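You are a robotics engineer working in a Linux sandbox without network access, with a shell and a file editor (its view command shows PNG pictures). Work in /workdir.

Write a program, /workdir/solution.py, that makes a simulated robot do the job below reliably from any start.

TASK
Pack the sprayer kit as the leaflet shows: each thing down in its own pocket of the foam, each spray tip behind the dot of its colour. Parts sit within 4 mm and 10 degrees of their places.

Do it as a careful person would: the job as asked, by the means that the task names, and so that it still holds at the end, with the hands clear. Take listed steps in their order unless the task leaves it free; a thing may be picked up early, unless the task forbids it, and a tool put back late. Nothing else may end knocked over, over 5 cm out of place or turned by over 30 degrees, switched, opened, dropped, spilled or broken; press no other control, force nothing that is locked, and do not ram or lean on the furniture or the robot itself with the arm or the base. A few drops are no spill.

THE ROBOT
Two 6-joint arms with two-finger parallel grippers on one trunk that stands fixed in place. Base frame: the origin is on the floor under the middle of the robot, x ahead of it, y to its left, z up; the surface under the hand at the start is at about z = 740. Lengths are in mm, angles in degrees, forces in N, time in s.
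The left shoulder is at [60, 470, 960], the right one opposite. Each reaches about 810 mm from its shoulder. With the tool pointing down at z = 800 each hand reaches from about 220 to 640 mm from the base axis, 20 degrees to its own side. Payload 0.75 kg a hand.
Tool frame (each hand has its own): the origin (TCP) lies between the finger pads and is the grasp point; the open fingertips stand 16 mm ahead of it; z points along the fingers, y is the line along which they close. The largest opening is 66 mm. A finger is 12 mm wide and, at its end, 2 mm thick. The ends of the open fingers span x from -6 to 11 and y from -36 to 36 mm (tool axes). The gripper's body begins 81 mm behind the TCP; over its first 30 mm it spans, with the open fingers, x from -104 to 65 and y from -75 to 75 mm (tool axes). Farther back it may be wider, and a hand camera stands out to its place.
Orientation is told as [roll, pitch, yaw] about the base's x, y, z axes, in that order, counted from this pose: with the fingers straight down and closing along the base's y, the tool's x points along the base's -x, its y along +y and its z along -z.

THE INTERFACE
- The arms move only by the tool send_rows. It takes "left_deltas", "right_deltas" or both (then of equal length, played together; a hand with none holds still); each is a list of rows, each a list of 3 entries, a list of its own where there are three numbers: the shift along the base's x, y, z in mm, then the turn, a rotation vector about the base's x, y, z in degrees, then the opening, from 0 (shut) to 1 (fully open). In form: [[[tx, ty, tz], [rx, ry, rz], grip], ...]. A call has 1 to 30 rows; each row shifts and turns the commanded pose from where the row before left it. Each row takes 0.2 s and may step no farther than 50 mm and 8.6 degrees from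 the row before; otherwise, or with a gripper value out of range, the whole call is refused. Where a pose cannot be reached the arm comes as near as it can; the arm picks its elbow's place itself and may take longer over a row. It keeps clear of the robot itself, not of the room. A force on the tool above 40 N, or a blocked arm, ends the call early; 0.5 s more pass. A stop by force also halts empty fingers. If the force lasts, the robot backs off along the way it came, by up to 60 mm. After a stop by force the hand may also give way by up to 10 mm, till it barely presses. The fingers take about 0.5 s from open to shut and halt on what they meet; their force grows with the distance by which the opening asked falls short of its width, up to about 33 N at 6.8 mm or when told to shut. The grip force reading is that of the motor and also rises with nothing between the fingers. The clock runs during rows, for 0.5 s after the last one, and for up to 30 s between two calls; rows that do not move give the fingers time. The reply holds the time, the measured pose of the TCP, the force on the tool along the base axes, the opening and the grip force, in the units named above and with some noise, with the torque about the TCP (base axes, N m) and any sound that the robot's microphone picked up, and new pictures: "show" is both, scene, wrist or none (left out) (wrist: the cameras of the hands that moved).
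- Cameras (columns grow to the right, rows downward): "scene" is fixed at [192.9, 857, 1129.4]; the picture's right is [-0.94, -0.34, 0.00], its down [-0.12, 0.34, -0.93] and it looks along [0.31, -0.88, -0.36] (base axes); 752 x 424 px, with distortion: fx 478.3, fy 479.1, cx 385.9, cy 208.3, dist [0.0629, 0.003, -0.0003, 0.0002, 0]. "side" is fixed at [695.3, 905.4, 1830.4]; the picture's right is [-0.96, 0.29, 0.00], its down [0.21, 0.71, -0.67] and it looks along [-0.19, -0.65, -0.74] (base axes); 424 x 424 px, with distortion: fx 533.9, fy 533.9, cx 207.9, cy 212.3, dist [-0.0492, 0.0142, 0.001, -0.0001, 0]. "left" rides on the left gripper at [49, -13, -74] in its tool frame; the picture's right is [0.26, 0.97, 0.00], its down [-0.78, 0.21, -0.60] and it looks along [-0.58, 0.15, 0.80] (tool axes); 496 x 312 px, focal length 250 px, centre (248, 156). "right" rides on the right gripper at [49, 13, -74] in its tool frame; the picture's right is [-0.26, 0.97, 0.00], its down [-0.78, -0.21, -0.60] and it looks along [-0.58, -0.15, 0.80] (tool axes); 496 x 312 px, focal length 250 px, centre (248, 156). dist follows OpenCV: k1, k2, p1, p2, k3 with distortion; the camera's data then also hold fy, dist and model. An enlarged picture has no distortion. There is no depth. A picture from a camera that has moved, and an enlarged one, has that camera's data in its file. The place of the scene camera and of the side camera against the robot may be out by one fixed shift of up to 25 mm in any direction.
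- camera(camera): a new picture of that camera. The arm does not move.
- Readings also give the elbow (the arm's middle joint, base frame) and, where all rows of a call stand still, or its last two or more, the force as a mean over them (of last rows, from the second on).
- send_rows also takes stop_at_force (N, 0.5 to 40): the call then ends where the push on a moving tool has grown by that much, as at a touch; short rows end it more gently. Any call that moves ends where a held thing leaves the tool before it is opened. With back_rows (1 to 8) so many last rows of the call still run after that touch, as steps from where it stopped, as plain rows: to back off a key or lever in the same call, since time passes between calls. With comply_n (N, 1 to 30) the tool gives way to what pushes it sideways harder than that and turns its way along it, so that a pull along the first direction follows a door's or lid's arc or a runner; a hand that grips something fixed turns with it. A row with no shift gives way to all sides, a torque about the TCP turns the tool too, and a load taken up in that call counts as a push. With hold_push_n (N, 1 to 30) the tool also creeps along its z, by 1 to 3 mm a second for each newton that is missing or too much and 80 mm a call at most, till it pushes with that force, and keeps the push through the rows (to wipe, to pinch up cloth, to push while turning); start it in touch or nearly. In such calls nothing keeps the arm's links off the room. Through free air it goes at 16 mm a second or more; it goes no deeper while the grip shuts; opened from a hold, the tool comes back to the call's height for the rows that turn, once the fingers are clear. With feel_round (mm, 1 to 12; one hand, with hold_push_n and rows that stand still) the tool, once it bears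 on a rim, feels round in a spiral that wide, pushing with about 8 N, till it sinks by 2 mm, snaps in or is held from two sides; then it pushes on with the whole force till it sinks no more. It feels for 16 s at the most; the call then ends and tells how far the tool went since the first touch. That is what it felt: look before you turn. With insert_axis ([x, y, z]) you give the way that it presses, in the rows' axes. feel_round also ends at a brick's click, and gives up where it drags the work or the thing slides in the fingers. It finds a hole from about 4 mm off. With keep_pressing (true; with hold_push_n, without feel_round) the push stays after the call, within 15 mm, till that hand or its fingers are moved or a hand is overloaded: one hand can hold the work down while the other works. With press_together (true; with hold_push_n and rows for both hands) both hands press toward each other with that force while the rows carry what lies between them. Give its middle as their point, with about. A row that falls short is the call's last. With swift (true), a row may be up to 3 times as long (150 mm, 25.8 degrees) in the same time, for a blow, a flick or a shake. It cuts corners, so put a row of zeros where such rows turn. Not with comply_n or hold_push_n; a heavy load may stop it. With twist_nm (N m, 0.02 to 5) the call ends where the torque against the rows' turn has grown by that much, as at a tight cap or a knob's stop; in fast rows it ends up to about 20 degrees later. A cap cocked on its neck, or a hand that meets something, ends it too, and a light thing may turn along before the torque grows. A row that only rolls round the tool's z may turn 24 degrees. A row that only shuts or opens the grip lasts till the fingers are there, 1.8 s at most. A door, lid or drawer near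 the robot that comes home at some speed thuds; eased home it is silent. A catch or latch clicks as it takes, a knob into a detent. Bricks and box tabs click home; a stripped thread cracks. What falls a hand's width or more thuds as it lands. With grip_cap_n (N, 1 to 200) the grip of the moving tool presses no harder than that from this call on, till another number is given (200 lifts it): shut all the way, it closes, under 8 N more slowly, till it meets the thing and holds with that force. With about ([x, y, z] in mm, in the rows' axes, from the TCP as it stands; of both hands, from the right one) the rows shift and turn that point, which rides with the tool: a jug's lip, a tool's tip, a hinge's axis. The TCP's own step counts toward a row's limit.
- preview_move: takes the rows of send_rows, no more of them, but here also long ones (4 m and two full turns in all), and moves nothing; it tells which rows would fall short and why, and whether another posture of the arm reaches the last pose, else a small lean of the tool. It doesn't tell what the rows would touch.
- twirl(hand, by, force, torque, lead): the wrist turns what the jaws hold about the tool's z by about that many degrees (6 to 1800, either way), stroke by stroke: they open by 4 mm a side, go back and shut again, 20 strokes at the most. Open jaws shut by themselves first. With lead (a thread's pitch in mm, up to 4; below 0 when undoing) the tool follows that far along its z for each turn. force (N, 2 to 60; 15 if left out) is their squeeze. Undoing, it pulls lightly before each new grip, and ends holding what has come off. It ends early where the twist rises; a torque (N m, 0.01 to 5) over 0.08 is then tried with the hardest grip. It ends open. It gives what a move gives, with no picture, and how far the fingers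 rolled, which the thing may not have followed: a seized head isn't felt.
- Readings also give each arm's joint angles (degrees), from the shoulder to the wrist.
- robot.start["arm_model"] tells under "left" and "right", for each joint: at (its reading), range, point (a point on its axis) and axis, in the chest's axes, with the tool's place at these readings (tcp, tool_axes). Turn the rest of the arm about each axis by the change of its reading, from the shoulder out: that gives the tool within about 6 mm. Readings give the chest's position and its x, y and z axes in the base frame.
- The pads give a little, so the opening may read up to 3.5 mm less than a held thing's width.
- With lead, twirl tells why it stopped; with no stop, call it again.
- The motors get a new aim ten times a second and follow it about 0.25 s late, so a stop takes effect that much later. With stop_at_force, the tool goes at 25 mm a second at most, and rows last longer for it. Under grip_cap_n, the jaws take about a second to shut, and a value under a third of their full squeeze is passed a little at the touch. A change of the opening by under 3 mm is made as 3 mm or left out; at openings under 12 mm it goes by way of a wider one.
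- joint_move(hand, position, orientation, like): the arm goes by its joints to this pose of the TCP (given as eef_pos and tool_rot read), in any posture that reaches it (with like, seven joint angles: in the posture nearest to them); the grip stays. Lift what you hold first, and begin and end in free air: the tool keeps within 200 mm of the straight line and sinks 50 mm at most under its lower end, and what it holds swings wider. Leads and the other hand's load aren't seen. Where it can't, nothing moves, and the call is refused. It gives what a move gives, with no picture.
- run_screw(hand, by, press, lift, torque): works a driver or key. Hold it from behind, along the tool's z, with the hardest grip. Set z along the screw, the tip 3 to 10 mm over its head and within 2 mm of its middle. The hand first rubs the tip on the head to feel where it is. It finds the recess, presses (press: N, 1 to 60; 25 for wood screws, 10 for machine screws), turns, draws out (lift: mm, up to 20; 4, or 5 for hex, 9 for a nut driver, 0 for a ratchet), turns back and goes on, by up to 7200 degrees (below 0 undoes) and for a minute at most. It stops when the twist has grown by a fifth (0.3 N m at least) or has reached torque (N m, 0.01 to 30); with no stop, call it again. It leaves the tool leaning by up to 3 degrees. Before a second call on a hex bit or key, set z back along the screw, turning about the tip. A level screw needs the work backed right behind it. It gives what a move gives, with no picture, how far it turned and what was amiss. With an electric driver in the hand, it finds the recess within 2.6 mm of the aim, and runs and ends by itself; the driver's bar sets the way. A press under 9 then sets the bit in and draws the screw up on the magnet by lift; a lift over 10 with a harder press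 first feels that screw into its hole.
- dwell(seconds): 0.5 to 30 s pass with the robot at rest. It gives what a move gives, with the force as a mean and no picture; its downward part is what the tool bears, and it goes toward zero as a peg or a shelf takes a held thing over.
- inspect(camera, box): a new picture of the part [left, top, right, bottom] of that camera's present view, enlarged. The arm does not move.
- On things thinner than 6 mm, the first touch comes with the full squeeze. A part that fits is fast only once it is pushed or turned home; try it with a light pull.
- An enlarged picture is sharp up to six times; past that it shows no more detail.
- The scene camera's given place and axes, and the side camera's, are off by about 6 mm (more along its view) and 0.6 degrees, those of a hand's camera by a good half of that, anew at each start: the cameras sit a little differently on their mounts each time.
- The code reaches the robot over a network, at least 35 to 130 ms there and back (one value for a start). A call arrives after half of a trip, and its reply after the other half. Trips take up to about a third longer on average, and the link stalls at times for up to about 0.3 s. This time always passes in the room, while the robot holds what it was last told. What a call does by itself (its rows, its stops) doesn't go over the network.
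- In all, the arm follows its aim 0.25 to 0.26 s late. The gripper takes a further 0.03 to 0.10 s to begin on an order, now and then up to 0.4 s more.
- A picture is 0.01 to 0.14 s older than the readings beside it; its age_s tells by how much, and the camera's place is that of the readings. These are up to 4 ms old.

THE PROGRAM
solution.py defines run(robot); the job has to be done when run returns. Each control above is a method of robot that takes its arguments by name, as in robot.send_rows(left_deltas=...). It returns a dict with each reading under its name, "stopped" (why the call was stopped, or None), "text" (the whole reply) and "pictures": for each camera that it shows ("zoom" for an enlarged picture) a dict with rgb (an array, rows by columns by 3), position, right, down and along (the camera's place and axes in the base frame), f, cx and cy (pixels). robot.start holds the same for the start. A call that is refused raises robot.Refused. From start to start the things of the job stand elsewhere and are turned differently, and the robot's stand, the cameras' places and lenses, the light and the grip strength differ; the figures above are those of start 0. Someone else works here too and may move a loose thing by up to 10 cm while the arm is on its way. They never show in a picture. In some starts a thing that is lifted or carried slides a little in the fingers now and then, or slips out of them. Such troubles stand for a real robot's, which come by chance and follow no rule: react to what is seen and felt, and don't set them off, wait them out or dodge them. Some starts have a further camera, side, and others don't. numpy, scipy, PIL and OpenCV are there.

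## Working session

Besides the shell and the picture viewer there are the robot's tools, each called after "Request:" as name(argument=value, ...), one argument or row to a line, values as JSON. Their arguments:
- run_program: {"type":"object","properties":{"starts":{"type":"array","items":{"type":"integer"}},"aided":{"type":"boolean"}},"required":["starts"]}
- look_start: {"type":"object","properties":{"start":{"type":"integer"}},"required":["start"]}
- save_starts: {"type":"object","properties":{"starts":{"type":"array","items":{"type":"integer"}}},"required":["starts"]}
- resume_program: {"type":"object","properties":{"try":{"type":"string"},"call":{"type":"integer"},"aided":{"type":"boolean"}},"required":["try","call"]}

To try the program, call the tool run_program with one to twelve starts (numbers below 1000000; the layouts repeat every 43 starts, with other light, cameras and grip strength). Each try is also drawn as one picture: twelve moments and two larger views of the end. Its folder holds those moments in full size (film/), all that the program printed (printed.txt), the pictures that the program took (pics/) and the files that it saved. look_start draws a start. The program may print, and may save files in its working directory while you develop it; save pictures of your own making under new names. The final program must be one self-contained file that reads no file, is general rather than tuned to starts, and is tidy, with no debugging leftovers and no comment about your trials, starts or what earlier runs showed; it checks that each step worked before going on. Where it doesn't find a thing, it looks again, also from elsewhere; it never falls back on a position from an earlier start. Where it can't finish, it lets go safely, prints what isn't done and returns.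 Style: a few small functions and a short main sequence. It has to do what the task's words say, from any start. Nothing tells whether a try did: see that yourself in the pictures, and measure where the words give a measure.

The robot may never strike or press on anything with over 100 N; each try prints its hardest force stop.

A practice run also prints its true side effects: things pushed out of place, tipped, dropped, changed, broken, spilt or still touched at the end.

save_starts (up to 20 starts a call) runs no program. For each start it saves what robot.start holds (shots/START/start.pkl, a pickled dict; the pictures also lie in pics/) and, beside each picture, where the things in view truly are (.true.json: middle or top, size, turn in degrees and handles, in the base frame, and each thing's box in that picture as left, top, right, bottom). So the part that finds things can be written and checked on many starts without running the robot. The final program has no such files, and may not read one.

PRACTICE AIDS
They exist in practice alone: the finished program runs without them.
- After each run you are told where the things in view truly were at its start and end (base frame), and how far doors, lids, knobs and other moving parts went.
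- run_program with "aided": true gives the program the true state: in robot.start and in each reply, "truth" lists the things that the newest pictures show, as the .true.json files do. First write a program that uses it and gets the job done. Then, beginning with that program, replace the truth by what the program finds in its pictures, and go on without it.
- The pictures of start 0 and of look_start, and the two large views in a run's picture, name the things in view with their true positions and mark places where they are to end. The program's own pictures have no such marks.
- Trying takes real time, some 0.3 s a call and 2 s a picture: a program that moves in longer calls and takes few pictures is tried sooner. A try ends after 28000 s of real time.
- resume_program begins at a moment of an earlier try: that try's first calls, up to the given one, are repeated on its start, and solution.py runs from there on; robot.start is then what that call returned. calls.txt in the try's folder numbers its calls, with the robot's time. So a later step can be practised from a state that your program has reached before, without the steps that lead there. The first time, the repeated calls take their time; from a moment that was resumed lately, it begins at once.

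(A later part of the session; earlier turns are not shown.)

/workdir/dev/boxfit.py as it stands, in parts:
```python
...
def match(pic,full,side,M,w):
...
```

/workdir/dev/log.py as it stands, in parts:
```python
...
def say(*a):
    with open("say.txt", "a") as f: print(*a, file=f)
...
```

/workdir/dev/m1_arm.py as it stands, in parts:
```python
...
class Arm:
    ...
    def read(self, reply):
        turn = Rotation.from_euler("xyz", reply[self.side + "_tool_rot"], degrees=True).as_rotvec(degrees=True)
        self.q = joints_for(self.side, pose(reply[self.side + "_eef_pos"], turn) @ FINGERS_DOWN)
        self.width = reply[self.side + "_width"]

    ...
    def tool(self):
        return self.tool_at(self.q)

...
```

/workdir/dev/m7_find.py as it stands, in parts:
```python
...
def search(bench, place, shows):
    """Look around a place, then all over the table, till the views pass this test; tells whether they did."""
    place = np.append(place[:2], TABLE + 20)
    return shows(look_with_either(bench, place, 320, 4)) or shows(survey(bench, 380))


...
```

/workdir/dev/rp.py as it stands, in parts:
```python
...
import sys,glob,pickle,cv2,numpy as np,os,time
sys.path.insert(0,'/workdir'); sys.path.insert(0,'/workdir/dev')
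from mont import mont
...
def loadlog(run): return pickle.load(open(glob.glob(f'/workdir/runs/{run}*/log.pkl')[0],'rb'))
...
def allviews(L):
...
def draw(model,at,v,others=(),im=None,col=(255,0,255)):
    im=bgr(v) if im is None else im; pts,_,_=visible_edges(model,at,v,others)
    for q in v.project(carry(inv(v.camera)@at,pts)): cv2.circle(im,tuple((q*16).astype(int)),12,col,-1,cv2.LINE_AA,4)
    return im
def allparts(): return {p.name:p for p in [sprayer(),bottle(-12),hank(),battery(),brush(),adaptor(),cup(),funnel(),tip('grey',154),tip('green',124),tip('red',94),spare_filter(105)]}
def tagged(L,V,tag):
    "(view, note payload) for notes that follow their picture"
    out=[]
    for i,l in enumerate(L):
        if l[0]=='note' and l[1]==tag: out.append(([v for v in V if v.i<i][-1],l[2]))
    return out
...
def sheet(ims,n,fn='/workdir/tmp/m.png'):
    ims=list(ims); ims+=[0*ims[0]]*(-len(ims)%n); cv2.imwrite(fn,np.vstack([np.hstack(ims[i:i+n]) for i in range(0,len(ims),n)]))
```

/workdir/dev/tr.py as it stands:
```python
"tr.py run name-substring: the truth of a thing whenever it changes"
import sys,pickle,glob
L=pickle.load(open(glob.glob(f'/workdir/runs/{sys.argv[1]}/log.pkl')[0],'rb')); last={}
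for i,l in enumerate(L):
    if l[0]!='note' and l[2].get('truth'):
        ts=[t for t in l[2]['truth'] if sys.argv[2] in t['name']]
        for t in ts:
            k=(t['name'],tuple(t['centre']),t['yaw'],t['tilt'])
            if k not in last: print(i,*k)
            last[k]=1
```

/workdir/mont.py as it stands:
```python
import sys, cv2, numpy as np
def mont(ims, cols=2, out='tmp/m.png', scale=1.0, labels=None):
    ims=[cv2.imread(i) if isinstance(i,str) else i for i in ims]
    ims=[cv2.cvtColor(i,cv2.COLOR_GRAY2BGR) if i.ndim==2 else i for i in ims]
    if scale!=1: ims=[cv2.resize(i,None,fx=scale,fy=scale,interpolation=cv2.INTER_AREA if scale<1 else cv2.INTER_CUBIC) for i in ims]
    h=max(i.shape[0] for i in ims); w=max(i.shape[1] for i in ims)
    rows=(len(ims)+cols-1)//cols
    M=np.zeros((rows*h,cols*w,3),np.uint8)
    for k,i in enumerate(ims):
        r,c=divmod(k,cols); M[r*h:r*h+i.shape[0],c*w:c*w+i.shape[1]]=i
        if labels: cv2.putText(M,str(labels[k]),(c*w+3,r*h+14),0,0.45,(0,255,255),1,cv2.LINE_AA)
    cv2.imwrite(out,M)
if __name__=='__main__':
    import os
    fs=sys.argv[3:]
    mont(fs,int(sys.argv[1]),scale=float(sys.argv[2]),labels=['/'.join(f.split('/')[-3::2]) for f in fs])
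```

```bash
cd /workdir; grep -n 'tries \([5-9]\|1[0-9]\)' runs/02[4-7]*/say.txt; python3 - <<'E'
import glob,re
for f in sorted(glob.glob('/workdir/runs/02[6-7]*/say.txt')):
    L=open(f).read().split('\n'); st=0
    for i,l in enumerate(L):
        if re.match(r'([a-z ]+) (left|right) cost',l): st=i
        m=re.match(r'  tries (\d+)',l)
        if m and int(m[1])>=5 and not L[st].startswith(('sprayer','adaptor','brush')):
            print('==',f); 
            for x in L[st:i+3][:24]:
                if x.startswith('     '): x='     '+' '.join(re.findall(r'\(\S+ \S+ (\S+)\)',x))+x[x.rfind(')')+1:]
                print(x[:170])
E
```

```text
runs/024_start15/say.txt:263:  tries 5 spare 2.4
runs/024_start4/say.txt:471:  tries 12 spare 0.0
runs/026_start12/say.txt:265:  tries 7 spare 0.0
runs/026_start8/say.txt:60:  tries 12 spare 0.0
runs/026_start8/say.txt:221:  tries 12 spare 0.0
runs/027_start17/say.txt:293:  tries 16 spare 0.0
runs/027_start8/say.txt:193:  tries 16 spare 0.0
runs/027_start9/say.txt:78:  tries 11 spare 3.9
runs/027_start9/say.txt:228:  tries 5 spare 2.8
runs/027_start9/say.txt:432:  tries 16 spare 0.0
== /workdir/runs/026_start12/say.txt
green tip right cost 3 total 3 lean 25 
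  rivals [144, 103]
  close q 1.00 n 144 [ 0.1 -0.1  0.1 -0.1  0.4 -0.6  0. ]
  rivals [130, 103]
  close q 0.95 n 137 [ 0.1  0.1  0.2 -0.  -0.2 -1.3  0. ]
  grip 16.4/17.9 q 0.91 n 67 [ 0.   0.4  0.   0.2 -0.1 -0.3  0. ] [ 0.  -0.9 -0.4]
  held q 0.96 n 71 | q 0.96 n 71 [-0.1 -0.1  0.2  0.1 -0.2  0.  -0.1]
  held q 0.89 n 68 | q 0.88 n 67 [-0.5  0.   1.2 -0.9 -0.1 -0.4 -0.2]
  box  q 0.95 n 200 [ 0.   0.1 -0.2 -0.   0.  -0.  -0.1]
  held q 0.95 n 72 | q 0.89 n 68 [-0.3  0.1  0.7 -0.6  0.3 -0.1 -0.2]
  box  q 0.88 n 141 [ 0.2  0.2 -0.5  0.  -0.   0.  -0. ]
     -18.8|0 -15.6|0 -13.6|0 -11.3|0 -10.1|1 -9.5|2 -8.2|3 -6.0|3 -3.5|2 -3.3|4 -3.0|6 -3.0|8 [-1.1 -1.1 -2.9] [-0.6  0.1  0.1]
  held q 0.94 n 72 | q 0.87 n 67 [-0.2  0.3  0.8 -0.3 -0.2  0.1 -0.2]
  box  q 0.90 n 130 [-0.5  0.1 -0.4  0.  -0.   0.  -0.1]
     -20.9|0 -19.8|1 -17.3|0 -15.6|1 -14.5|2 -11.5|1 -8.5|0 -7.0|0 -6.1|2 -3.9|1 -3.4|3 -3.3|5 -3.2|7 [-0.7 -0.4 -2.9] [-0.6  0.4  0.5]
  held q 0.81 n 63 | q 0.90 n 74 [-1.5 -0.   2.9 -2.3  2.1 -1.3 -0. ]
  box  q 0.88 n 129 [-0.1 -0.  -0.5  0.  -0.   0.  -0.1]
     -21.2|0 -19.1|0 -16.9|0 -14.7|0 -14.3|2 -11.5|1 -9.5|1 -7.0|0 -5.1|0 -3.3|1 -3.2|3 -3.1|4 -3.2|7 [-0.8 -1.  -2.9] [-0.7 -0.   0.5]
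  held q 0.92 n 70 | q 0.85 n 67 [-0.4  0.1  1.2 -0.9 -0.  -0.4 -0.1]
  box  q 0.89 n 131 [-0.2 -0.2 -0.2 -0.  -0.  -0.  -0. ]
     -22.2|0 -20.9|1 -21.0|3 -19.1|3 -18.6|4 -17.2|5 -14.9|5 -14.7|7 [ -1.1  -1.3 -14.6] [-1.1  0.9  0.3]
  held q 0.87 n 66 | q 0.88 n 72 [-1.5 -0.2  3.  -2.5  1.9 -1.7  0. ]
  box  q 0.89 n 131 [-0.   0.3 -0.4  0.  -0.  -0.  -0.1]
     -22.7|0 -20.5|0 -18.5|0 -16.6|0 -14.7|0 -13.1|1 -11.0|0 -8.7|0 -6.5|0 -4.9|0 -3.1|1 -3.1|3 -2.8|4 -2.8|6 [-1.2 -0.9 -2.7] [-1.1  0.5  0.7]
== /workdir/runs/027_start17/say.txt
cup right cost 3 total 3 lean 25 
  rivals [133, 77]
  close q 0.95 n 140 [-0.3  0.3  0.2  0.1 -0.   1.5  0.1]
  rivals [137, 77]
  close q 0.97 n 142 [-0.  -0.2  0.2  0.2 -0.1 -0.2  0.2]
  grip 36.4/37.0 q 0.81 n 87 [-0.1 -0.   0.   0.   0.   0.1  0.4] [-0.5 -0.5 -0.3]
  held q 0.71 n 77 | q 0.78 n 126 [ 0.5  0.2 -0.8  0.6  3.6  0.4 -0. ]
  held q 0.83 n 90 | q 0.85 n 138 [ 0.5  0.1 -0.8  2.1  5.   0.4 -0. ]
  box  q 0.94 n 319 [ 0.2 -0.4 -0.3 -0.  -0.  -0.   0.1]
  held q 0.81 n 88 | q 0.81 n 130 [ 0.6  0.1 -0.9  2.6  5.8  1.  -0. ]
  box  q 0.93 n 182 [-0.3  0.1 -0.4  0.1  0.   0.   0.1]
     -28.2 -26.6 -24.9 -20.9 -20.6 -17.6 -15.9 -13.7 -13.6 -13.3 -13.2 -12.9 -12.5 -12.5 -12.2 -12.1 [ -1.6  -2.1 -12.1] [-1.4  2.2 -0.7]
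  held q 0.77 n 83 | q 0.86 n 140 [ 0.8  0.2 -0.6 -0.2  3.   0.4  0.1]
  box  q 0.90 n 178 [ 0.3  0.2 -0.3  0.1 -0.   0.1  0.1]
     -29.7 -28.1 -25.6 -23.4 -22.4 -20.1 -18.9 -18.1 -16.6 -14.8 -13.7 -12.0 -10.8 -10.5 -9.9 -9.6 -9.0 -8.8 -8.8 -8.7 [-0.4 -2.2 -8.6] [-1.3  2.9 -1.1]
  held q 0.79 n 85 | q 0.85 n 138 [ 0.6  0.1 -0.6  1.3  3.8  0.6  0.1]
  box  q 0.90 n 190 [ 0.3 -0.1 -0.2  0.1 -0.  -0.   0.1]
     -29.2 -27.1 -23.4 -20.4 -19.2 -18.9 -18.4 -18.0 -16.7 -13.9 -10.6 -10.5 -10.3 -10.3 -10.2 [  0.1  -1.8 -10.2] [-1.3  1.7 -0.1]
  held q 0.23 n 24 | q 0.95 n 160 [  8.4  -0.   -3.2   3.1 -16.1   1.8  -0.1]
  box  q 0.93 n 167 [ 0.1 -0.5 -0.2  0.1 -0.  -0.   0.1]
     -29.0 -29.3 -29.9 -30.6 -31.0 [ -1.6   0.8 -30.9] [-0.1  1.3  0.8]
  held q 0.96 n 160 | q 0.96 n 159 [-0.1  0.2 -1.1  0.6 -0.6  0.4  0. ]
  box  q 0.82 n 135 [-0.   0.  -0.3  0.1 -0.1  0.1  0.1]
     -31.1 -29.6 -28.0 -25.5 -23.0 -22.7 -22.6 -22.2 -21.8 [ -0.6  -4.  -22.3] [-0.9  1.2 -1.1]
== /workdir/runs/027_start9/say.txt
funnel right cost 5 total 5 lean 40 
  close q 0.94 n 124 [ 0.4 -0.5  0.3  1.1  0.6 -0.5  0.2]
  close q 0.95 n 113 [-0.5  0.3  0.3 -0.1 -0.3 -0.1  0.1]
  grip 9.9/11.0 q 1.00 n 35 [ 0.1 -0.3 -0.  -0.  -0.2 -0.2 -0.2] [-0.2 -0.3  1. ]
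  held q 1.00 n 35 | q 1.00 n 35 [ 0.1  0.2  0.1  0.1 -0.5  0.5  0.1]
  held q 1.00 n 35 | q 1.00 n 35 [-0.5  0.1  1.4  0.3 -0.2  0.4 -0. ]
  box  q 0.85 n 163 [ 0.2 -0.1 -0.2  0.   0.   0.1 -0.3]
  held q 1.00 n 35 | q 1.00 n 35 [-0.1  0.2  0.6  0.1 -0.4  0.4  0. ]
  box  q 0.89 n 118 [ 3.5 -0.4  0.1  0.1  0.1  0.  -0.1]
     -25.9 -25.0 -25.1 -25.5 -26.1 [ -1.1  -0.2 -25.4] [-0.5 -0.1  0.2]
  held q 1.00 n 35 | q 1.00 n 35 [-0.2  0.1  0.7  0.  -0.3  0.4  0. ]
  box  q 0.85 n 108 [ 0.7 -0.1 -0.1  0.1  0.1 -0.  -0. ]
     -31.3 -29.5 -29.6 -29.0 -26.6 -26.2 -25.1 -22.8 -20.7 -20.3 -19.5 -19.4 -19.1 -18.4 -18.0 -17.8 -17.3 [  0.7  -3.2 -16.9] [-2.2  1.8 -0.8]
  held q 0.83 n 29 | q 1.00 n 32 [ 1.   0.2 -0.1 -0.6 -3.9 -0.1 -0.3]
  box  q 0.83 n 111 [ 0.7  0.2 -0.1  0.1  0.2  0.  -0.1]
     -25.1 -25.5 -26.2 -26.8 -27.3 [ -1.3  -0.7 -27.6] [-0.6  0.5 -0.5]
  held q 1.00 n 32 | q 1.00 n 32 [ 0.2  0.1 -0.5 -0.1 -0.   0.3 -0.4]
  box  q 0.87 n 128 [-0.8 -0.5 -0.1  0.1 -0.1  0.1 -0.1]
     -37.4 -37.8 -34.6 -30.5 -29.6 -28.5 -27.3 -27.5 -27.4 -23.2 -22.8 -20.8 -19.9 -19.9 -19.7 -19.6 -19.5 [ -1.6  -1.4 -19.3] [-2.3  2.1 -0.5]
  held q 0.97 n 31 | q 0.97 n 29 [ 0.2 -0.   0.4  0.  -1.2 -0.  -0.3]
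  box  q 0.89 n 127 [-0.2 -0.2 -0.1  0.2 -0.1  0.1  0.1]
     -30.7 -30.7 -30.4 -29.3 -25.9 -24.1 -22.2 -21.7 -20.2 -19.9 -19.6 -19.3 -18.6 -18.1 -18.0 -17.7 [ -1.   -2.6 -17.3] [-2.   1.5 -0.1]
  held q 0.87 n 27 | q 1.00 n 26 [ 1.2 -0.2  1.  -0.  -5.6 -0.4 -0.3]
  box  q 0.85 n 119 [ 0.8 -0.3  0.1  0.1  0.1 -0.2 -0.1]
```

```bash
cd /workdir; cat > tmp/v2.py <<'E'
import sys; sys.path.insert(0,'/workdir/dev')
from rp import *
run,name=sys.argv[1:3]; first=int(sys.argv[3]); N=int(sys.argv[4])
L=loadlog(run); b,V=allviews(L); P=allparts()[name]
ims=[]
for v,n in tagged(L,V,'box'):
    if n[3] and n[3][0]==name:
        im=draw(P,v.tool@n[3][1],v); draw(b.box,n[0],v,im=im,col=(0,255,255)); cv2.putText(im,'%d'%v.i,(3,12),0,0.4,(0,255,0)); ims.append(im)
        print(v.i,v.arm.side,v.tool[:3,3],v.q)
sheet(ims[first:first+N],3)
E
python3 tmp/v2.py 027_start9 funnel 0 6 | head -8; python3 dev/tr.py 027_start9 funnel | head -50 | tr '\n' ';' | sed 's/small funnel//g'; python3 dev/tr.py 027_start9 'kit box' | tr '\n' ';' | sed 's/kit box//g'
```

```text
1499 right [573.19 -23.59 896.46] [ 35.78  48.7   54.14  26.7   39.26 135.01]
1505 right [570.64 -23.97 834.23] [ 36.06  54.1   54.9   27.79  35.8  133.57]
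1517 right [568.37 -27.32 831.38] [ 35.81  53.48  56.74  29.16  34.97 131.19]
1541 right [570.51 -27.31 836.38] [ 35.67  53.2   56.51  29.34  35.02 131.55]
1551 right [571.02 -28.28 835.68] [ 34.89  52.03  60.97  38.69  30.27 122.11]
1575 right [570.13 -25.86 838.38] [ 35.13  52.    60.4   37.87  30.78 123.  ]
1598 right [570.96 -26.67 837.26] [ 35.03  52.13  60.38  38.    30.69 122.56]
1618 right [569.66 -27.58 836.29] [ 34.99  51.86  61.19  38.84  30.28 121.88]
0  (482.0, -414.0, 762.0) 86.0 0;1495  (480.0, -414.0, 841.0) 86.0 0;1498  (585.0, -18.0, 873.0) 19.0 1;1502  (580.0, -17.0, 813.0) 19.0 1;1503  (579.0, -17.0, 810.0) 19.0 2;1504  (582.0, -19.0, 809.0) 19.0 2;1508  (580.0, -20.0, 804.0) 19.0 1;1509  (581.0, -21.0, 804.0) 19.0 1;1511  (582.0, -20.0, 804.0) 19.0 1;1512  (582.0, -20.0, 805.0) 19.0 1;1513  (583.0, -21.0, 804.0) 19.0 1;1514  (580.0, -23.0, 803.0) 19.0 2;1515  (582.0, -22.0, 807.0) 19.0 1;1516  (579.0, -22.0, 807.0) 19.0 1;1520  (582.0, -20.0, 810.0) 19.0 0;1521  (581.0, -20.0, 808.0) 19.0 0;1522  (582.0, -20.0, 808.0) 19.0 0;1523  (582.0, -20.0, 807.0) 19.0 0;1524  (582.0, -21.0, 805.0) 19.0 0;1526  (582.0, -21.0, 804.0) 19.0 0;1527  (582.0, -21.0, 802.0) 19.0 0;1528  (582.0, -21.0, 799.0) 19.0 0;1530  (582.0, -21.0, 798.0) 19.0 1;1531  (582.0, -21.0, 798.0) 19.0 2;1532  (582.0, -20.0, 798.0) 18.0 3;1533  (582.0, -20.0, 798.0) 18.0 4;1534  (582.0, -20.0, 797.0) 18.0 5;1535  (582.0, -19.0, 797.0) 18.0 5;1536  (582.0, -19.0, 797.0) 19.0 6;1537  (582.0, -19.0, 796.0) 19.0 7;1538  (582.0, -23.0, 810.0) 18.0 5;1539  (581.0, -24.0, 812.0) 18.0 5;1540  (581.0, -23.0, 812.0) 18.0 5;1544  (580.0, -21.0, 803.0) 19.0 1;1545  (581.0, -22.0, 804.0) 19.0 1;1546  (582.0, -23.0, 804.0) 19.0 1;1547  (582.0, -22.0, 805.0) 19.0 0;1548  (583.0, -22.0, 806.0) 19.0 1;1549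  (584.0, -22.0, 806.0) 19.0 1;1550  (582.0, -23.0, 812.0) 18.0 1;1554  (586.0, -19.0, 816.0) 18.0 1;1555  (587.0, -18.0, 816.0) 18.0 2;1556  (585.0, -18.0, 813.0) 18.0 1;1557  (583.0, -19.0, 809.0) 18.0 1;1558  (583.0, -19.0, 808.0) 18.0 1;1559  (582.0, -19.0, 807.0) 18.0 1;1560  (582.0, -19.0, 806.0) 18.0 1;1561  (582.0, -19.0, 806.0) 19.0 2;1563  (582.0, -19.0, 802.0) 19.0 1;1564  (582.0, -19.0, 802.0) 19.0 2;0  (445.0, -2.0, 772.0) -89.0 0;152  (444.0, -2.0, 772.0) -89.0 0;198  (442.0, -1.0, 772.0) -89.0 0;222  (441.0, 0.0, 772.0) -89.0 0;597  (440.0, 0.0, 772.0) -89.0 0;624  (440.0, 0.0, 772.0) -88.0 0;779  (439.0, 0.0, 772.0) -89.0 0;781  (438.0, -1.0, 772.0) -89.0 0;825  (435.0, -1.0, 772.0) -89.0 0;1021  (431.0, 0.0, 772.0) -88.0 0;1125  (430.0, 0.0, 772.0) -88.0 0;1211  (437.0, 9.0, 772.0) -88.0 0;1212  (447.0, 26.0, 772.0) -88.0 0;1213  (455.0, 42.0, 772.0) -88.0 0;1214  (464.0, 58.0, 772.0) -88.0 0;1215  (472.0, 74.0, 772.0) -88.0 0;1216  (481.0, 89.0, 772.0) -88.0 0;1217  (490.0, 103.0, 772.0) -88.0 0;1317  (489.0, 103.0, 772.0) -88.0 0;1318  (489.0, 102.0, 772.0) -88.0 0;1323  (488.0, 103.0, 772.0) -88.0 0;1646  (488.0, 102.0, 772.0) -88.0 0;2194  (488.0, 111.0, 772.0) -88.0 0;2295  (487.0, 111.0, 772.0) -89.0 0;2337  (487.0, 110.0, 772.0) -88.0 0;2338  (478.0, 97.0, 772.0) -89.0 0;2339  (465.0, 77.0, 772.0) -88.0 0;2340  (456.0, 60.0, 772.0) -88.0 0;2341  (447.0, 42.0, 772.0) -88.0 0;2342  (438.0, 24.0, 772.0) -88.0 0;2343  (429.0, 7.0, 772.0) -88.0 0;Exception ignored on flushing sys.stdout:
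BrokenPipeError: [Errno 32] Broken pipe
```

View /workdir/tmp/m.png

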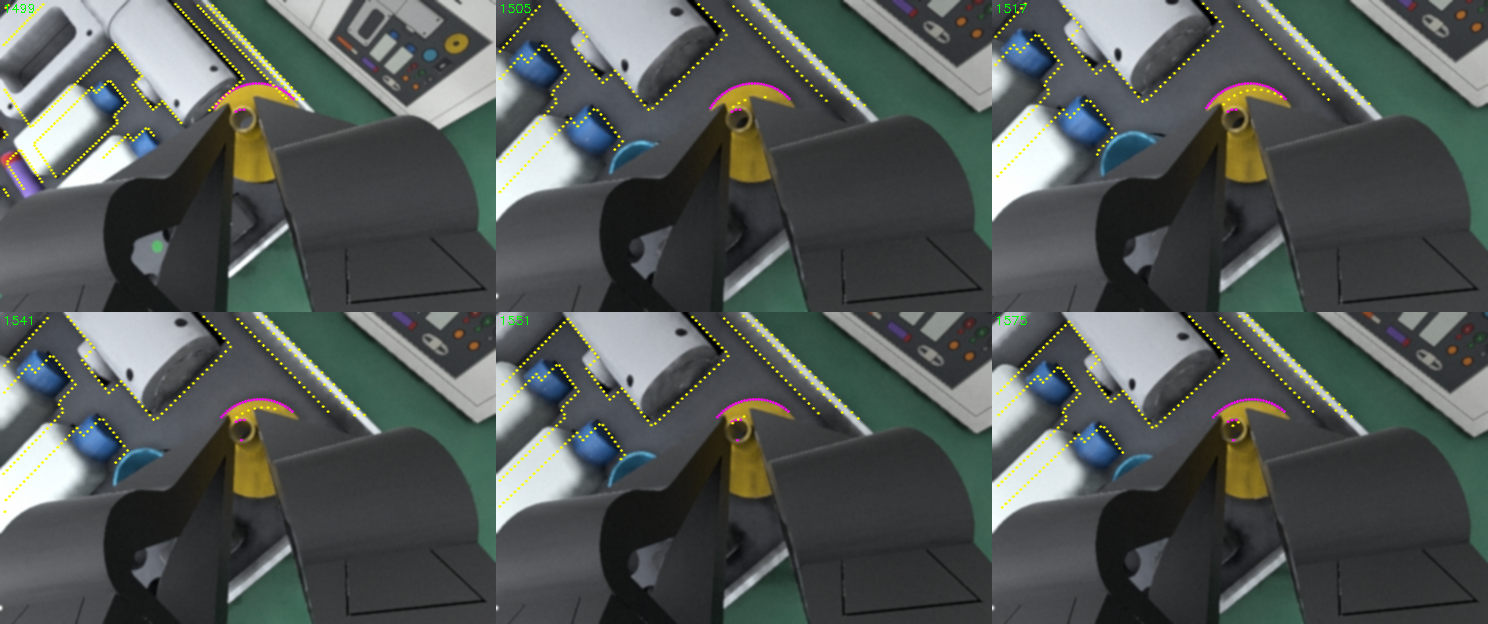

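```bash
cd /workdir; python3 - <<'E'
import sys; sys.path.insert(0,'/workdir/dev')
from rp import *
L=loadlog('027_start9')
for i in range(1500,1552):
    n,k,r=L[i]
    if n=='send_rows':
        d=np.array([x[0] for x in k['right_deltas']]).sum(0); t=np.array([x[1] for x in k['right_deltas']]).sum(0)
        print(i,len(k['right_deltas']),d.round(1),t.round(1),np.array(r['right_eef_pos']),np.array(r['right_joint angles'])[[0,1,3,4,5,6]],r['right_ft_force'])
E
```

```text
1502 7 [ -4.5   0.3 -65.5] [-1.7  2.1  0.2] [576.8 -24.2 842.1] [ 35.9  53.4  56.3  30.4  34.9 130.9] [5.1, 2.8, 4.3]
1503 4 [ 2.5 -0.1  3.4] [-0.1  0.1 -0.3] [576.4 -24.1 839.2] [ 35.9  54.   55.5  30.   35.7 131.5] [-21.3, -15.7, 2.5]
1504 3 [ 2.2 -0.3 17.6] [ 0.7 -1.7 -0.2] [578.4 -26.  838.7] [ 35.9  54.   55.4  28.6  35.4 132.7] [10.2, 5.5, -3.2]
1508 5 [ 0.7 -3.2 -7.1] [ 0.6  0.1 -0.2] [577.5 -26.9 833.5] [ 35.8  54.   56.6  30.5  34.2 130.6] [16.8, 12.5, -1.9]
1509 1 [ 0.6 -0.9 -2. ] [0. 0. 0.] [577.9 -28.  832.6] [ 35.6  54.   56.9  30.8  34.  130.2] [16.8, 11.5, -3.0]
1510 1 [ 0.4 -0.3 -2. ] [0. 0. 0.] [578.  -28.1 832.7] [ 35.6  54.   56.9  30.9  34.  130.1] [8.9, 6.9, -0.8]
1511 1 [ 0.4 -0.3 -2. ] [0. 0. 0.] [578.7 -27.7 833.1] [ 35.6  54.   56.9  31.1  33.8 129.9] [9.9, 6.3, -0.7]
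1512 1 [ 0.  -0.5 -2. ] [0. 0. 0.] [579.2 -28.1 833.7] [ 35.6  54.   56.9  31.4  33.6 129.5] [8.1, 6.7, -0.3]
1513 1 [-0.2 -0.3 -2. ] [0. 0. 0.] [579.8 -28.5 833. ] [ 35.5  54.   57.1  31.8  33.4 129. ] [11.9, 9.3, 0.4]
1514 4 [-1.3  4.7 24.2] [-0.  -0.8  0.8] [576.8 -30.1 832.3] [ 35.5  53.9  56.9  30.6  34.9 130.1] [-0.7, -1.2, -8.4]
1515 4 [ 0.8 -0.2  2.1] [ 0.1 -0.6 -0.2] [578.4 -29.4 835.8] [ 35.5  53.6  56.8  30.3  34.5 130. ] [18.1, 11.1, -7.0]
1516 4 [-2.2 -0.8 -0.8] [-0.2  0.5  0.1] [576.3 -29.4 836.1] [ 35.7  53.4  57.2  30.   34.7 130.3] [8.2, 5.5, -8.3]
1520 3 [  0.4  -2.4 -27.3] [-0.6  1.1 -0.3] [578.4 -27.3 838.7] [ 35.6  53.4  57.2  31.3  33.8 129.1] [0.5, -0.4, 4.2]
1521 1 [-0.  -0.7 -2. ] [0. 0. 0.] [578.1 -27.5 836.9] [ 35.6  53.4  57.5  31.7  33.4 128.6] [5.7, 5.8, 4.2]
1522 1 [ 0.1 -0.7 -2. ] [0. 0. 0.] [578.6 -27.8 836.9] [ 35.6  53.4  57.6  31.9  33.3 128.4] [4.1, 4.4, 4.4]
1523 1 [-0.1 -0.5 -2. ] [0. 0. 0.] [579.  -28.  836.3] [ 35.6  53.4  57.7  32.2  33.  128.1] [5.6, 3.9, 4.3]
1524 1 [-0.3 -0.5 -2. ] [0. 0. 0.] [578.4 -28.7 833.9] [ 35.5  53.5  58.1  32.6  32.6 127.5] [5.0, 4.7, 3.4]
1525 1 [ 0.  -0.1 -2. ] [0. 0. 0.] [579.  -28.5 833.5] [ 35.5  53.5  58.1  32.7  32.5 127.3] [2.2, 2.9, 5.3]
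1526 1 [-0.3 -0.3 -2. ] [0. 0. 0.] [579.  -29.2 832.4] [ 35.5  53.6  58.3  33.1  32.2 126.9] [4.2, 4.1, 4.2]
1527 1 [-0.3  0.1 -2. ] [0. 0. 0.] [579.  -29.3 830.1] [ 35.4  53.8  58.4  33.2  32.  126.8] [3.7, 3.1, 4.9]
1528 1 [-0.3  0.1 -2. ] [0. 0. 0.] [578.9 -29.5 828. ] [ 35.4  54.   58.4  33.5  31.8 126.5] [4.1, 3.8, 4.9]
1529 1 [-0.2  0.2 -2. ] [0. 0. 0.] [579.1 -29.2 827.6] [ 35.4  54.   58.5  33.8  31.5 126.3] [6.3, 4.8, 5.6]
1530 1 [-0.3  0.  -2. ] [0. 0. 0.] [579.  -28.6 826.7] [ 35.5  54.   58.7  34.3  31.2 125.8] [7.5, 5.8, 7.2]
1531 1 [-0.2 -0.3 -2. ] [0. 0. 0.] [579.  -28.4 826.6] [ 35.5  54.1  58.8  34.4  31.1 125.7] [3.6, 1.6, 8.1]
1532 1 [-0.2 -0.4 -2. ] [0. 0. 0.] [578.8 -27.8 826.3] [ 35.5  54.1  58.9  34.8  30.8 125.1] [4.5, 3.4, 8.7]
1533 1 [-0.1 -0.8 -2. ] [0. 0. 0.] [578.3 -27.3 825.6] [ 35.6  54.1  59.1  35.3  30.4 124.6] [8.4, 5.9, 8.5]
1534 1 [ 0.1 -1.1 -2. ] [0. 0. 0.] [578.2 -27.  825.2] [ 35.6  54.1  59.3  35.7  30.2 124. ] [8.0, 6.5, 8.8]
1535 1 [ 0.2 -1.2 -2. ] [0. 0. 0.] [578.2 -26.9 825. ] [ 35.6  54.1  59.4  36.2  30.  123.5] [6.0, 5.7, 9.5]
1536 1 [ 0.2 -1.3 -2. ] [0. 0. 0.] [578.1 -26.6 824.5] [ 35.6  54.1  59.6  36.7  29.7 122.9] [9.4, 7.9, 10.0]
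1537 1 [ 0.3 -1.5 -2. ] [0. 0. 0.] [577.9 -26.3 824. ] [ 35.6  54.1  59.9  37.5  29.4 122.2] [12.8, 12.4, 9.8]
1538 8 [ 4.7 11.6 67.7] [ 1.  -1.6  0.1] [578.9 -29.4 838.5] [ 35.5  53.3  57.   30.3  34.2 130.3] [1.1, 1.1, -8.4]
1539 3 [-1.8 -1.2 -1.9] [-0.4  0.3  0.2] [578.5 -29.7 840.4] [ 35.6  53.1  57.   30.   34.7 130.3] [12.5, 9.3, -7.9]
1540 3 [ 0.3  0.  -0.8] [ 0.4  0.  -0.4] [578.3 -29.4 840.9] [ 35.6  53.   57.   30.2  34.7 130.7] [18.6, 12.3, -7.0]
1544 8 [ 1.3 -3.  -9.8] [ 3.5 -1.4  0.5] [577.3 -30.5 831.3] [ 34.9  52.8  61.4  40.7  29.9 119.8] [21.5, 15.2, -8.3]
1545 1 [ 1. -1. -2.] [0. 0. 0.] [577.8 -31.2 831.7] [ 34.8  52.8  61.4  40.8  29.9 119.6] [13.0, 9.4, -5.7]
1546 1 [ 0.8 -0.6 -2. ] [0. 0. 0.] [578.8 -31.9 832.4] [ 34.6  52.7  61.4  41.2  29.9 119.1] [8.1, 4.3, -5.0]
1547 1 [ 0.3 -0.3 -2. ] [0. 0. 0.] [579.3 -31.7 833. ] [ 34.6  52.7  61.4  41.5  29.7 118.8] [12.3, 8.0, -3.7]
1548 1 [ 0.  -0.4 -2. ] [0. 0. 0.] [580.4 -32.  833.5] [ 34.6  52.7  61.5  41.9  29.4 118.3] [16.8, 11.2, -4.4]
1549 1 [-0.5 -0.3 -2. ] [0. 0. 0.] [580.7 -31.9 833.8] [ 34.6  52.7  61.5  42.1  29.3 118. ] [11.6, 8.0, -1.8]
1550 5 [-1.3  5.7 24. ] [ 0.2 -0.5  0.1] [579.5 -31.5 840. ] [ 34.8  51.9  61.4  39.7  30.1 121. ] [-0.5, -0.2, -8.1]
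```

```bash
cd /workdir; python3 - <<'E'
import glob,re,numpy as np
depth=dict(sprayer=27,bottle=22,hank=8,battery=9,brush=7,adaptor=20,cup=20,funnel=19,tip=12.5,filter=13)
for f in sorted(glob.glob('/workdir/runs/027*/say.txt')):
    L=open(f).read().split('\n'); print('==',f); k=0
    for i,l in enumerate(L):
        m=re.match(r'([a-z ]+) (left|right) cost',l)
        if m: name=m[1].split()[-1]; stop='stop' in l; k=0
        if l.startswith('     ') and not stop:
            k+=1
            if k>2: continue
            P=np.array([[float(x) for x in t.split()] for t in re.findall(r'\(([^)]*)\)',l)]+[[float(x) for x in re.search(r'\[([^]]*)\]',l)[1].split()]])
            g=-P[:,2]
            p3=(g[:-3]-g[3:]); 
            if len(p3) and (p3.min()<2.5 or g[-1]>1.1): print('%-8s'%name,depth[name],'OK ' if L[i+1].startswith('  tries') else 'no ',' '.join('%.1f'%x for x in g),'| lat %.1f'%np.hypot(*P[:,:2].T).max())
E
```

```text
== /workdir/runs/027_start17/say.txt
sprayer  27 OK  34.1 32.6 29.9 29.0 27.0 24.7 20.1 18.8 17.6 15.6 13.2 12.0 11.7 9.5 8.7 8.6 8.5 8.5 8.5 | lat 2.2
bottle   22 OK  29.4 28.5 25.7 25.5 24.7 23.6 22.9 19.8 18.3 17.0 13.4 11.4 8.7 5.1 1.8 1.3 1.4 0.6 | lat 2.9
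brush    7 OK  10.8 9.0 6.4 4.7 4.2 3.7 3.0 2.6 1.3 0.8 | lat 1.9
adaptor  20 no  27.0 26.9 26.0 25.3 23.1 22.2 20.3 18.5 17.6 17.3 17.2 16.6 16.5 15.8 15.3 15.1 | lat 2.9
adaptor  20 OK  28.6 25.6 22.3 19.0 18.5 18.4 17.4 15.7 15.4 15.0 14.5 14.3 13.2 12.1 11.3 10.7 9.8 8.6 8.5 7.9 7.1 | lat 4.8
cup      20 no  28.2 26.6 24.9 20.9 20.6 17.6 15.9 13.7 13.6 13.3 13.2 12.9 12.5 12.5 12.2 12.1 12.1 | lat 3.0
cup      20 no  29.7 28.1 25.6 23.4 22.4 20.1 18.9 18.1 16.6 14.8 13.7 12.0 10.8 10.5 9.9 9.6 9.0 8.8 8.8 8.7 8.6 | lat 2.4
funnel   19 OK  26.8 24.0 22.1 20.0 17.0 14.3 11.0 9.3 7.9 5.2 3.0 1.4 1.0 0.7 | lat 0.9
filter   13 OK  22.6 20.7 19.2 18.0 18.0 14.1 13.3 12.8 11.3 11.1 9.2 4.3 0.8 | lat 3.9
== /workdir/runs/027_start18/say.txt
hank     8 OK  11.7 10.4 7.2 6.4 6.3 6.1 5.8 5.5 -1.9 | lat 1.3
tip      12.5 no  18.9 17.5 14.5 12.6 12.6 12.5 12.4 11.8 11.6 | lat 1.7
tip      12.5 OK  20.0 19.2 17.3 14.5 12.5 12.3 12.3 12.2 12.1 2.8 0.9 | lat 1.2
== /workdir/runs/027_start3/say.txt
sprayer  27 OK  32.7 28.3 24.8 21.5 19.3 19.1 19.0 16.7 14.6 13.1 11.6 10.3 10.1 8.8 8.7 7.8 7.8 7.6 7.5 7.5 7.5 | lat 2.7
bottle   22 OK  30.8 29.5 26.0 22.2 16.9 16.8 16.5 16.6 16.5 14.8 11.1 9.0 7.7 7.5 2.9 2.7 2.4 1.5 1.4 1.3 0.6 | lat 2.0
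brush    7 OK  12.8 11.2 9.0 6.8 5.8 5.4 5.2 5.0 0.6 | lat 1.6
brush    7 OK  12.5 11.2 9.9 9.0 9.1 6.9 5.1 3.9 3.7 3.6 3.0 1.4 1.2 1.2 1.1 1.1 | lat 2.9
funnel   19 OK  26.3 24.4 23.0 20.9 19.2 17.0 15.4 13.6 10.9 8.8 6.4 3.9 1.9 1.2 1.1 0.8 | lat 1.2
== /workdir/runs/027_start8/say.txt
sprayer  27 OK  32.7 30.3 28.8 26.7 23.9 22.2 19.8 17.8 15.9 15.8 14.4 13.9 13.5 12.2 10.5 10.4 10.3 10.2 6.0 6.0 6.0 5.9 5.9 5.9 | lat 2.8
sprayer  27 OK  35.0 32.7 31.8 29.0 27.2 24.7 22.8 20.0 16.8 14.3 12.0 8.4 6.7 5.9 4.9 4.3 3.0 0.9 | lat 2.5
adaptor  20 no  28.2 26.2 24.1 22.6 20.1 18.5 18.3 18.3 18.5 18.4 17.6 | lat 2.5
adaptor  20 no  29.7 29.4 28.4 28.4 27.9 25.1 23.1 22.4 21.9 20.0 18.0 17.7 17.4 17.3 17.4 17.4 | lat 1.7
funnel   19 OK  25.5 24.5 24.2 21.6 22.2 20.7 16.1 15.8 14.3 9.3 6.8 3.7 1.7 1.7 2.2 1.7 1.4 1.3 | lat 2.6
tip      12.5 no  19.0 16.1 15.1 14.0 13.1 11.8 10.7 10.6 10.4 10.3 10.2 10.1 | lat 3.1
== /workdir/runs/027_start9/say.txt
sprayer  27 OK  33.1 30.1 28.8 26.3 25.2 23.5 21.2 20.0 19.0 17.9 16.3 14.6 13.7 11.6 11.3 10.1 8.1 7.7 7.7 7.6 7.5 7.4 | lat 2.8
sprayer  27 no  29.6 28.2 26.3 24.2 22.3 20.9 19.5 19.2 19.1 19.1 18.8 18.8 | lat 1.5
sprayer  27 no  30.3 29.7 29.7 29.6 29.5 28.0 25.5 24.3 21.9 20.8 18.8 18.7 18.6 18.5 18.2 18.0 | lat 1.6
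sprayer  27 OK  31.4 27.7 26.7 22.3 19.7 18.8 18.1 17.8 16.3 15.6 12.8 11.2 9.9 8.5 5.6 3.5 2.2 0.9 | lat 3.0
bottle   22 OK  27.2 27.0 25.6 25.3 22.9 20.9 19.0 17.1 14.4 12.3 10.8 8.7 6.5 5.6 3.9 1.4 -1.6 | lat 0.8
brush    7 no  10.6 10.2 10.0 10.1 9.6 9.5 9.3 | lat 2.4
brush    7 no  9.0 9.4 9.6 10.6 11.5 12.1 | lat 3.3
cup      20 OK  26.7 24.5 22.5 18.7 15.8 15.5 15.3 14.5 10.8 8.4 6.0 3.8 0.7 | lat 1.4
funnel   19 no  25.9 25.0 25.1 25.5 26.1 25.4 | lat 2.0
funnel   19 no  31.3 29.5 29.6 29.0 26.6 26.2 25.1 22.8 20.7 20.3 19.5 19.4 19.1 18.4 18.0 17.8 17.3 16.9 | lat 3.3
tip      12.5 no  20.0 20.1 17.9 16.8 15.2 13.9 13.5 13.1 13.0 12.7 12.6 12.5 | lat 2.3
tip      12.5 no  23.9 24.6 21.6 19.7 19.2 16.8 14.7 14.4 14.1 13.3 13.1 12.9 12.8 12.4 12.4 | lat 3.3
tip      12.5 OK  17.2 14.4 11.6 9.3 5.7 3.2 1.2 1.2 1.1 1.0 0.9 | lat 1.5
filter   13 OK  17.3 15.6 13.1 10.2 8.7 6.9 5.4 4.9 4.8 3.2 1.6 0.2 | lat 1.3
filter   13 OK  21.4 18.7 17.8 16.3 15.7 15.3 15.1 14.8 14.5 8.3 4.5 2.9 2.7 2.5 2.3 2.2 2.1 | lat 2.1
```

```bash
cd /workdir; ls -la --time-style=full-iso runs/027_start3/pics | head -12; python3 - <<'E'
import re
# count pictures up to the filter by counting say lines is hard; list calls near 900-1100
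L=open('/workdir/runs/027_start3/calls.txt').read().split('\n')
print(len(L)); print([l for l in L if 'camera' in l][225:300])
E
ls runs/027_start3/pics | grep png | sort -n | sed -n '200,206p'
```

```text
total 872032
drwxr-xr-x 2 agent agent 270336 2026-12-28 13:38:26.833587288 +0000 .
drwxr-xr-x 4 agent agent   4096 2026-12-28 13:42:25.397647848 +0000 ..
-rw-r--r-- 1 agent agent    194 1970-01-01 00:00:00.000000000 +0000 000_left.json
-rw-r--r-- 1 agent agent 236797 1970-01-01 00:00:00.000000000 +0000 000_left.png
-rw-r--r-- 1 agent agent    199 1970-01-01 00:00:00.000000000 +0000 000_right.json
-rw-r--r-- 1 agent agent 219933 1970-01-01 00:00:00.000000000 +0000 000_right.png
-rw-r--r-- 1 agent agent    270 1970-01-01 00:00:00.000000000 +0000 000_scene.json
-rw-r--r-- 1 agent agent 441769 1970-01-01 00:00:00.000000000 +0000 000_scene.png
-rw-r--r-- 1 agent agent    276 1970-01-01 00:00:00.000000000 +0000 000_side.json
-rw-r--r-- 1 agent agent 242409 1970-01-01 00:00:00.000000000 +0000 000_side.png
-rw-r--r-- 1 agent agent    194 1970-01-01 00:00:00.000000000 +0000 005_left.json
8843
['908 1511.0 s camera', '910 1515.2 s camera', '912 1518.7 s camera', '914 1522.5 s camera', '916 1525.6 s camera', '918 1529.7 s camera', '920 1533.1 s camera', '922 1537.4 s camera', '924 1541.0 s camera', '926 1544.3 s camera', '928 1548.0 s camera', '930 1564.0 s camera', '934 1570.1 s camera', '940 1577.7 s camera', '942 1580.5 s camera', '944 1586.5 s camera', '957 1605.6 s camera', '961 1610.8 s camera', '969 1621.4 s camera', '973 1627.8 s camera', '975 1631.3 s camera', '977 1637.4 s camera', '979 1641.9 s camera', '981 1670.5 s camera', '983 1674.2 s camera', '985 1679.1 s camera', '987 1685.9 s camera', '989 1689.1 s camera', '991 1695.0 s camera', '993 1698.8 s camera', '996 1708.1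 s camera', '998 1714.5 s camera', '1000 1718.2 s camera', '1002 1724.0 s camera', '1004 1728.9 s camera', '1006 1760.5 s camera', '1008 1764.6 s camera', '1010 1769.3 s camera', '1012 1774.0 s camera', '1015 1781.4 s camera', '1017 1785.7 s camera', '1019 1788.5 s camera', '1021 1792.6 s camera', '1023 1803.1 s camera', '1025 1806.5 s camera', '1027 1811.4 s camera', '1029 1815.6 s camera', '1031 1819.7 s camera', '1033 1824.2 s camera', '1035 1828.8 s camera', '1037 1831.7 s camera', '1039 1836.0 s camera', '1041 1841.2 s camera', '1043 1844.9 s camera', '1045 1849.5 s camera', '1047 1854.9 s camera', '1049 1858.5 s camera', '1051 1863.6 s camera', '1053 1867.3 s camera', '1055 1870.7 s camera', '1057 1876.8 s camera', '1060 1882.5 s camera', '1062 1886.2 s camera', '1064 1891.8 s camera', '1066 1896.7 s camera', '1069 1936.2 s camera', '1071 1939.6 s camera', '1073 1943.3 s camera', '1075 1947.0 s camera', '1077 1950.8 s camera', '1079 1953.5 s camera', '1081 1957.0 s camera', '1083 1962.4 s camera', '1085 1967.3 s camera', '1087 1971.7 s camera']
868_right.png
871_right.png
873_right.png
879_right.png
881_right.png
884_right.png
888_right.png
```

```bash
cd /workdir; python3 - <<'E'
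import cv2,glob,numpy as np
ims=[]
for n in (873,879,881,884,888,934,940,942,944,957,961,969):
    f=glob.glob(f'/workdir/runs/027_start3/pics/{n}_*.png')
    im=cv2.imread(f[0]); cv2.putText(im,str(n),(3,12),0,0.5,(0,255,0)); ims.append(im)
cv2.imwrite('/workdir/tmp/m.png',np.vstack([np.hstack(ims[i:i+3]) for i in range(0,12,3)]))
E
sed -n 955,972p runs/027_start3/calls.txt | tr '\n' ';'
```

```text
955 1601.0 s send_rows;956 1605.5 s send_rows;957 1605.6 s camera;958 1607.6 s send_rows;959 1609.1 s send_rows;960 1610.7 s send_rows;961 1610.8 s camera;962 1612.4 s send_rows;963 1613.9 s send_rows;964 1615.5 s send_rows;965 1617.3 s send_rows;966 1618.6 s send_rows;967 1620.0 s send_rows;968 1621.4 s send_rows;969 1621.4 s camera;970 1622.8 s send_rows;971 1624.6 s send_rows;972 1627.8 s send_rows;Traceback (most recent call last):
  File "<stdin>", line 5, in <module>
IndexError: list index out of range
```

```bash
cd /workdir; python3 - <<'E'
import cv2,glob,numpy as np
fs=sorted((int(f.split('/')[-1].split('_')[0]),f) for f in glob.glob('/workdir/runs/027_start3/pics/*.png'))
print([n for n,f in fs if 830<n<990])
E
```

```text
[831, 837, 839, 842, 846, 864, 866, 868, 871, 873, 879, 881, 884, 888, 905, 907, 909, 911, 915, 924, 928, 930, 932, 934, 937, 939, 941, 943, 945, 947, 949, 951, 953, 955, 958, 960, 964, 966, 968, 970, 972, 974, 976, 978, 980, 982, 984, 986, 988]
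```

```bash
cd /workdir; python3 - <<'E'
import cv2,glob,numpy as np
fs=sorted((int(f.split('/')[-1].split('_')[0]),f) for f in glob.glob('/workdir/runs/027_start3/pics/*.png'))
ims=[]
for n,f in fs:
    if n in (868,871,873,879,881,884,888,905,907,915,924,928):
        im=cv2.imread(f); cv2.putText(im,str(n),(3,12),0,0.5,(0,255,0)); ims.append(im)
cv2.imwrite('/workdir/tmp/m.png',np.vstack([np.hstack(ims[i:i+3]) for i in range(0,12,3)]))
E
grep -c . runs/027_start3/say.txt; grep camera runs/027_start3/calls.txt | awk '$1>640 && $1<900{printf "%s ",$1}'
```

```text
365
641 643 647 653 655 657 661 682 684 686 688 691 699 701 704 708 724 726 728 731 735 743 745 747 751 768 770 772 774 776 782 784 787 791 809 811 813 815 817 823 825 828 832 849 851 853 855 859 867 871 873 875 877 880 882 884 886 888 890 892 894 896 898 
```

View /workdir/tmp/m.png

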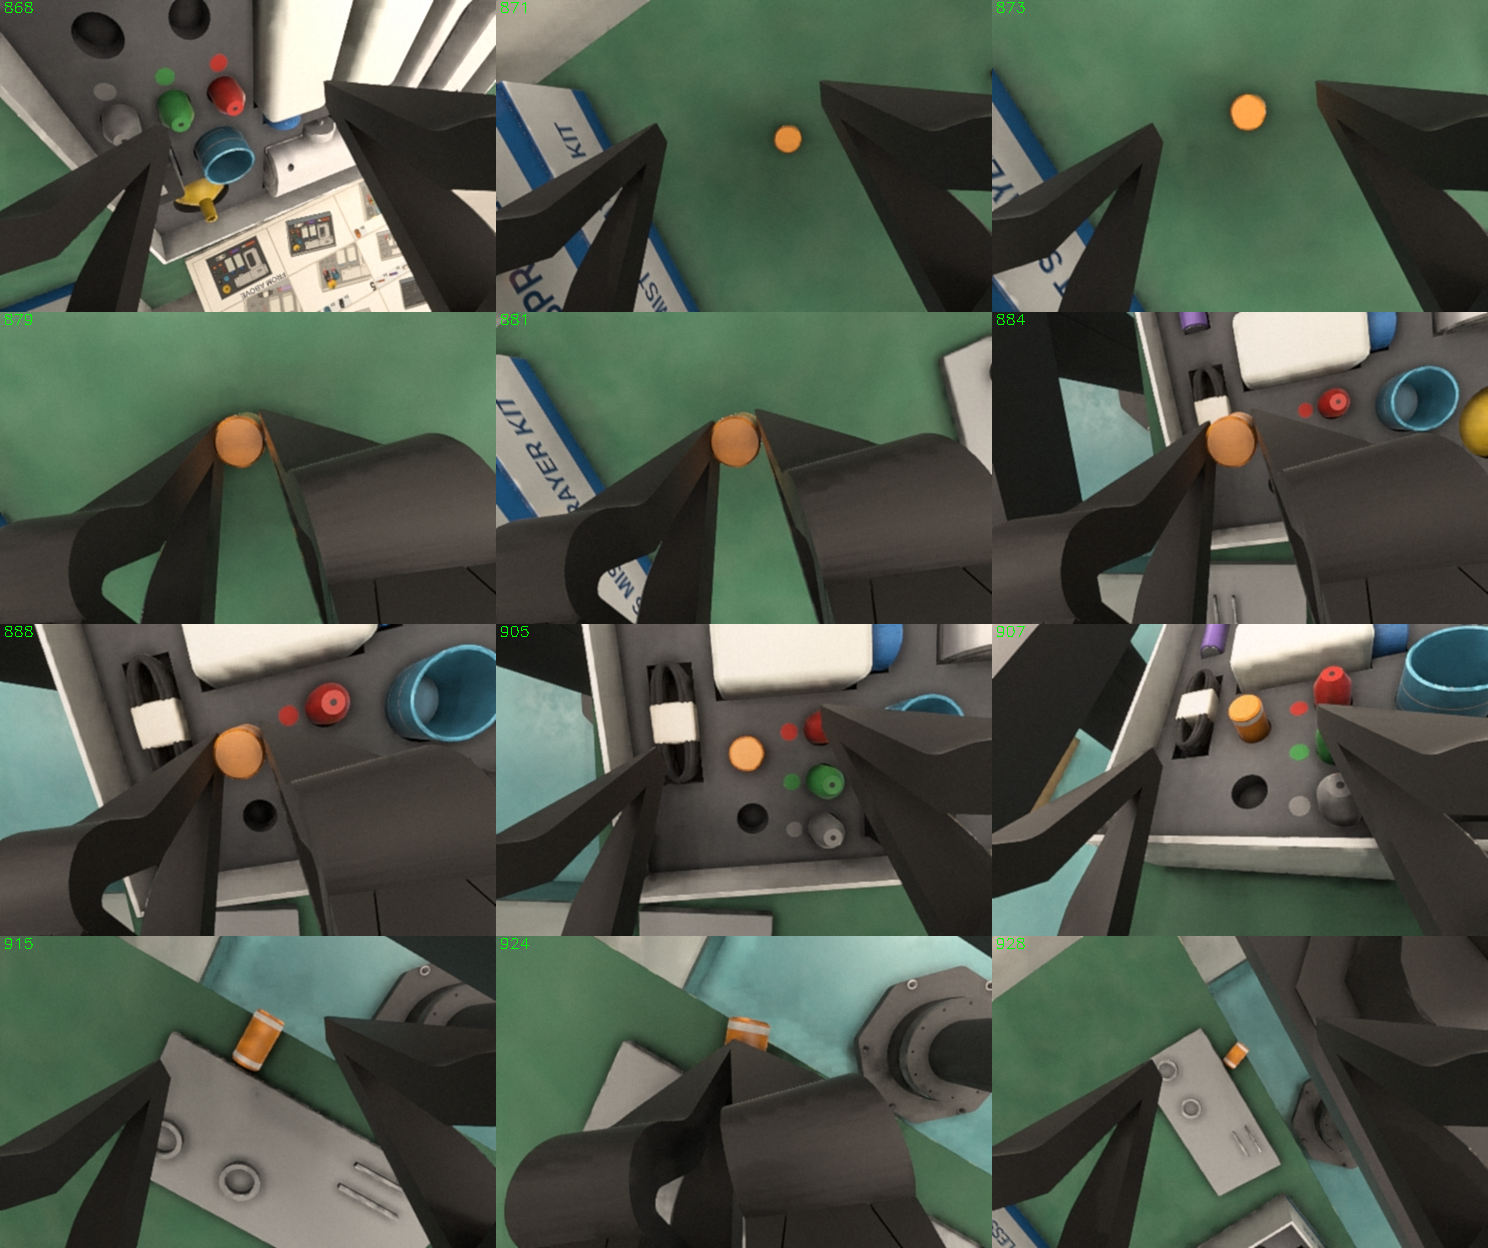

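```bash
cd /workdir; python3 - <<'E'
import cv2,glob,numpy as np
fs=sorted((int(f.split('/')[-1].split('_')[0]),f) for f in glob.glob('/workdir/runs/027_start3/pics/*.png'))
print([n for n,f in fs if 980<n<1060])
ims=[]
for n,f in [x for x in fs if x[0]>=990][:9]:
        im=cv2.imread(f); cv2.putText(im,str(n),(3,12),0,0.5,(0,255,0)); ims.append(im)
cv2.imwrite('/workdir/tmp/m.png',np.vstack([np.hstack(ims[i:i+3]) for i in range(0,9,3)]))
E
```

```text
[982, 984, 986, 988, 992, 999, 1001, 1003, 1016, 1020, 1028, 1032, 1034, 1036, 1038, 1041, 1043, 1045, 1047, 1049, 1051, 1053, 1056, 1058]
```

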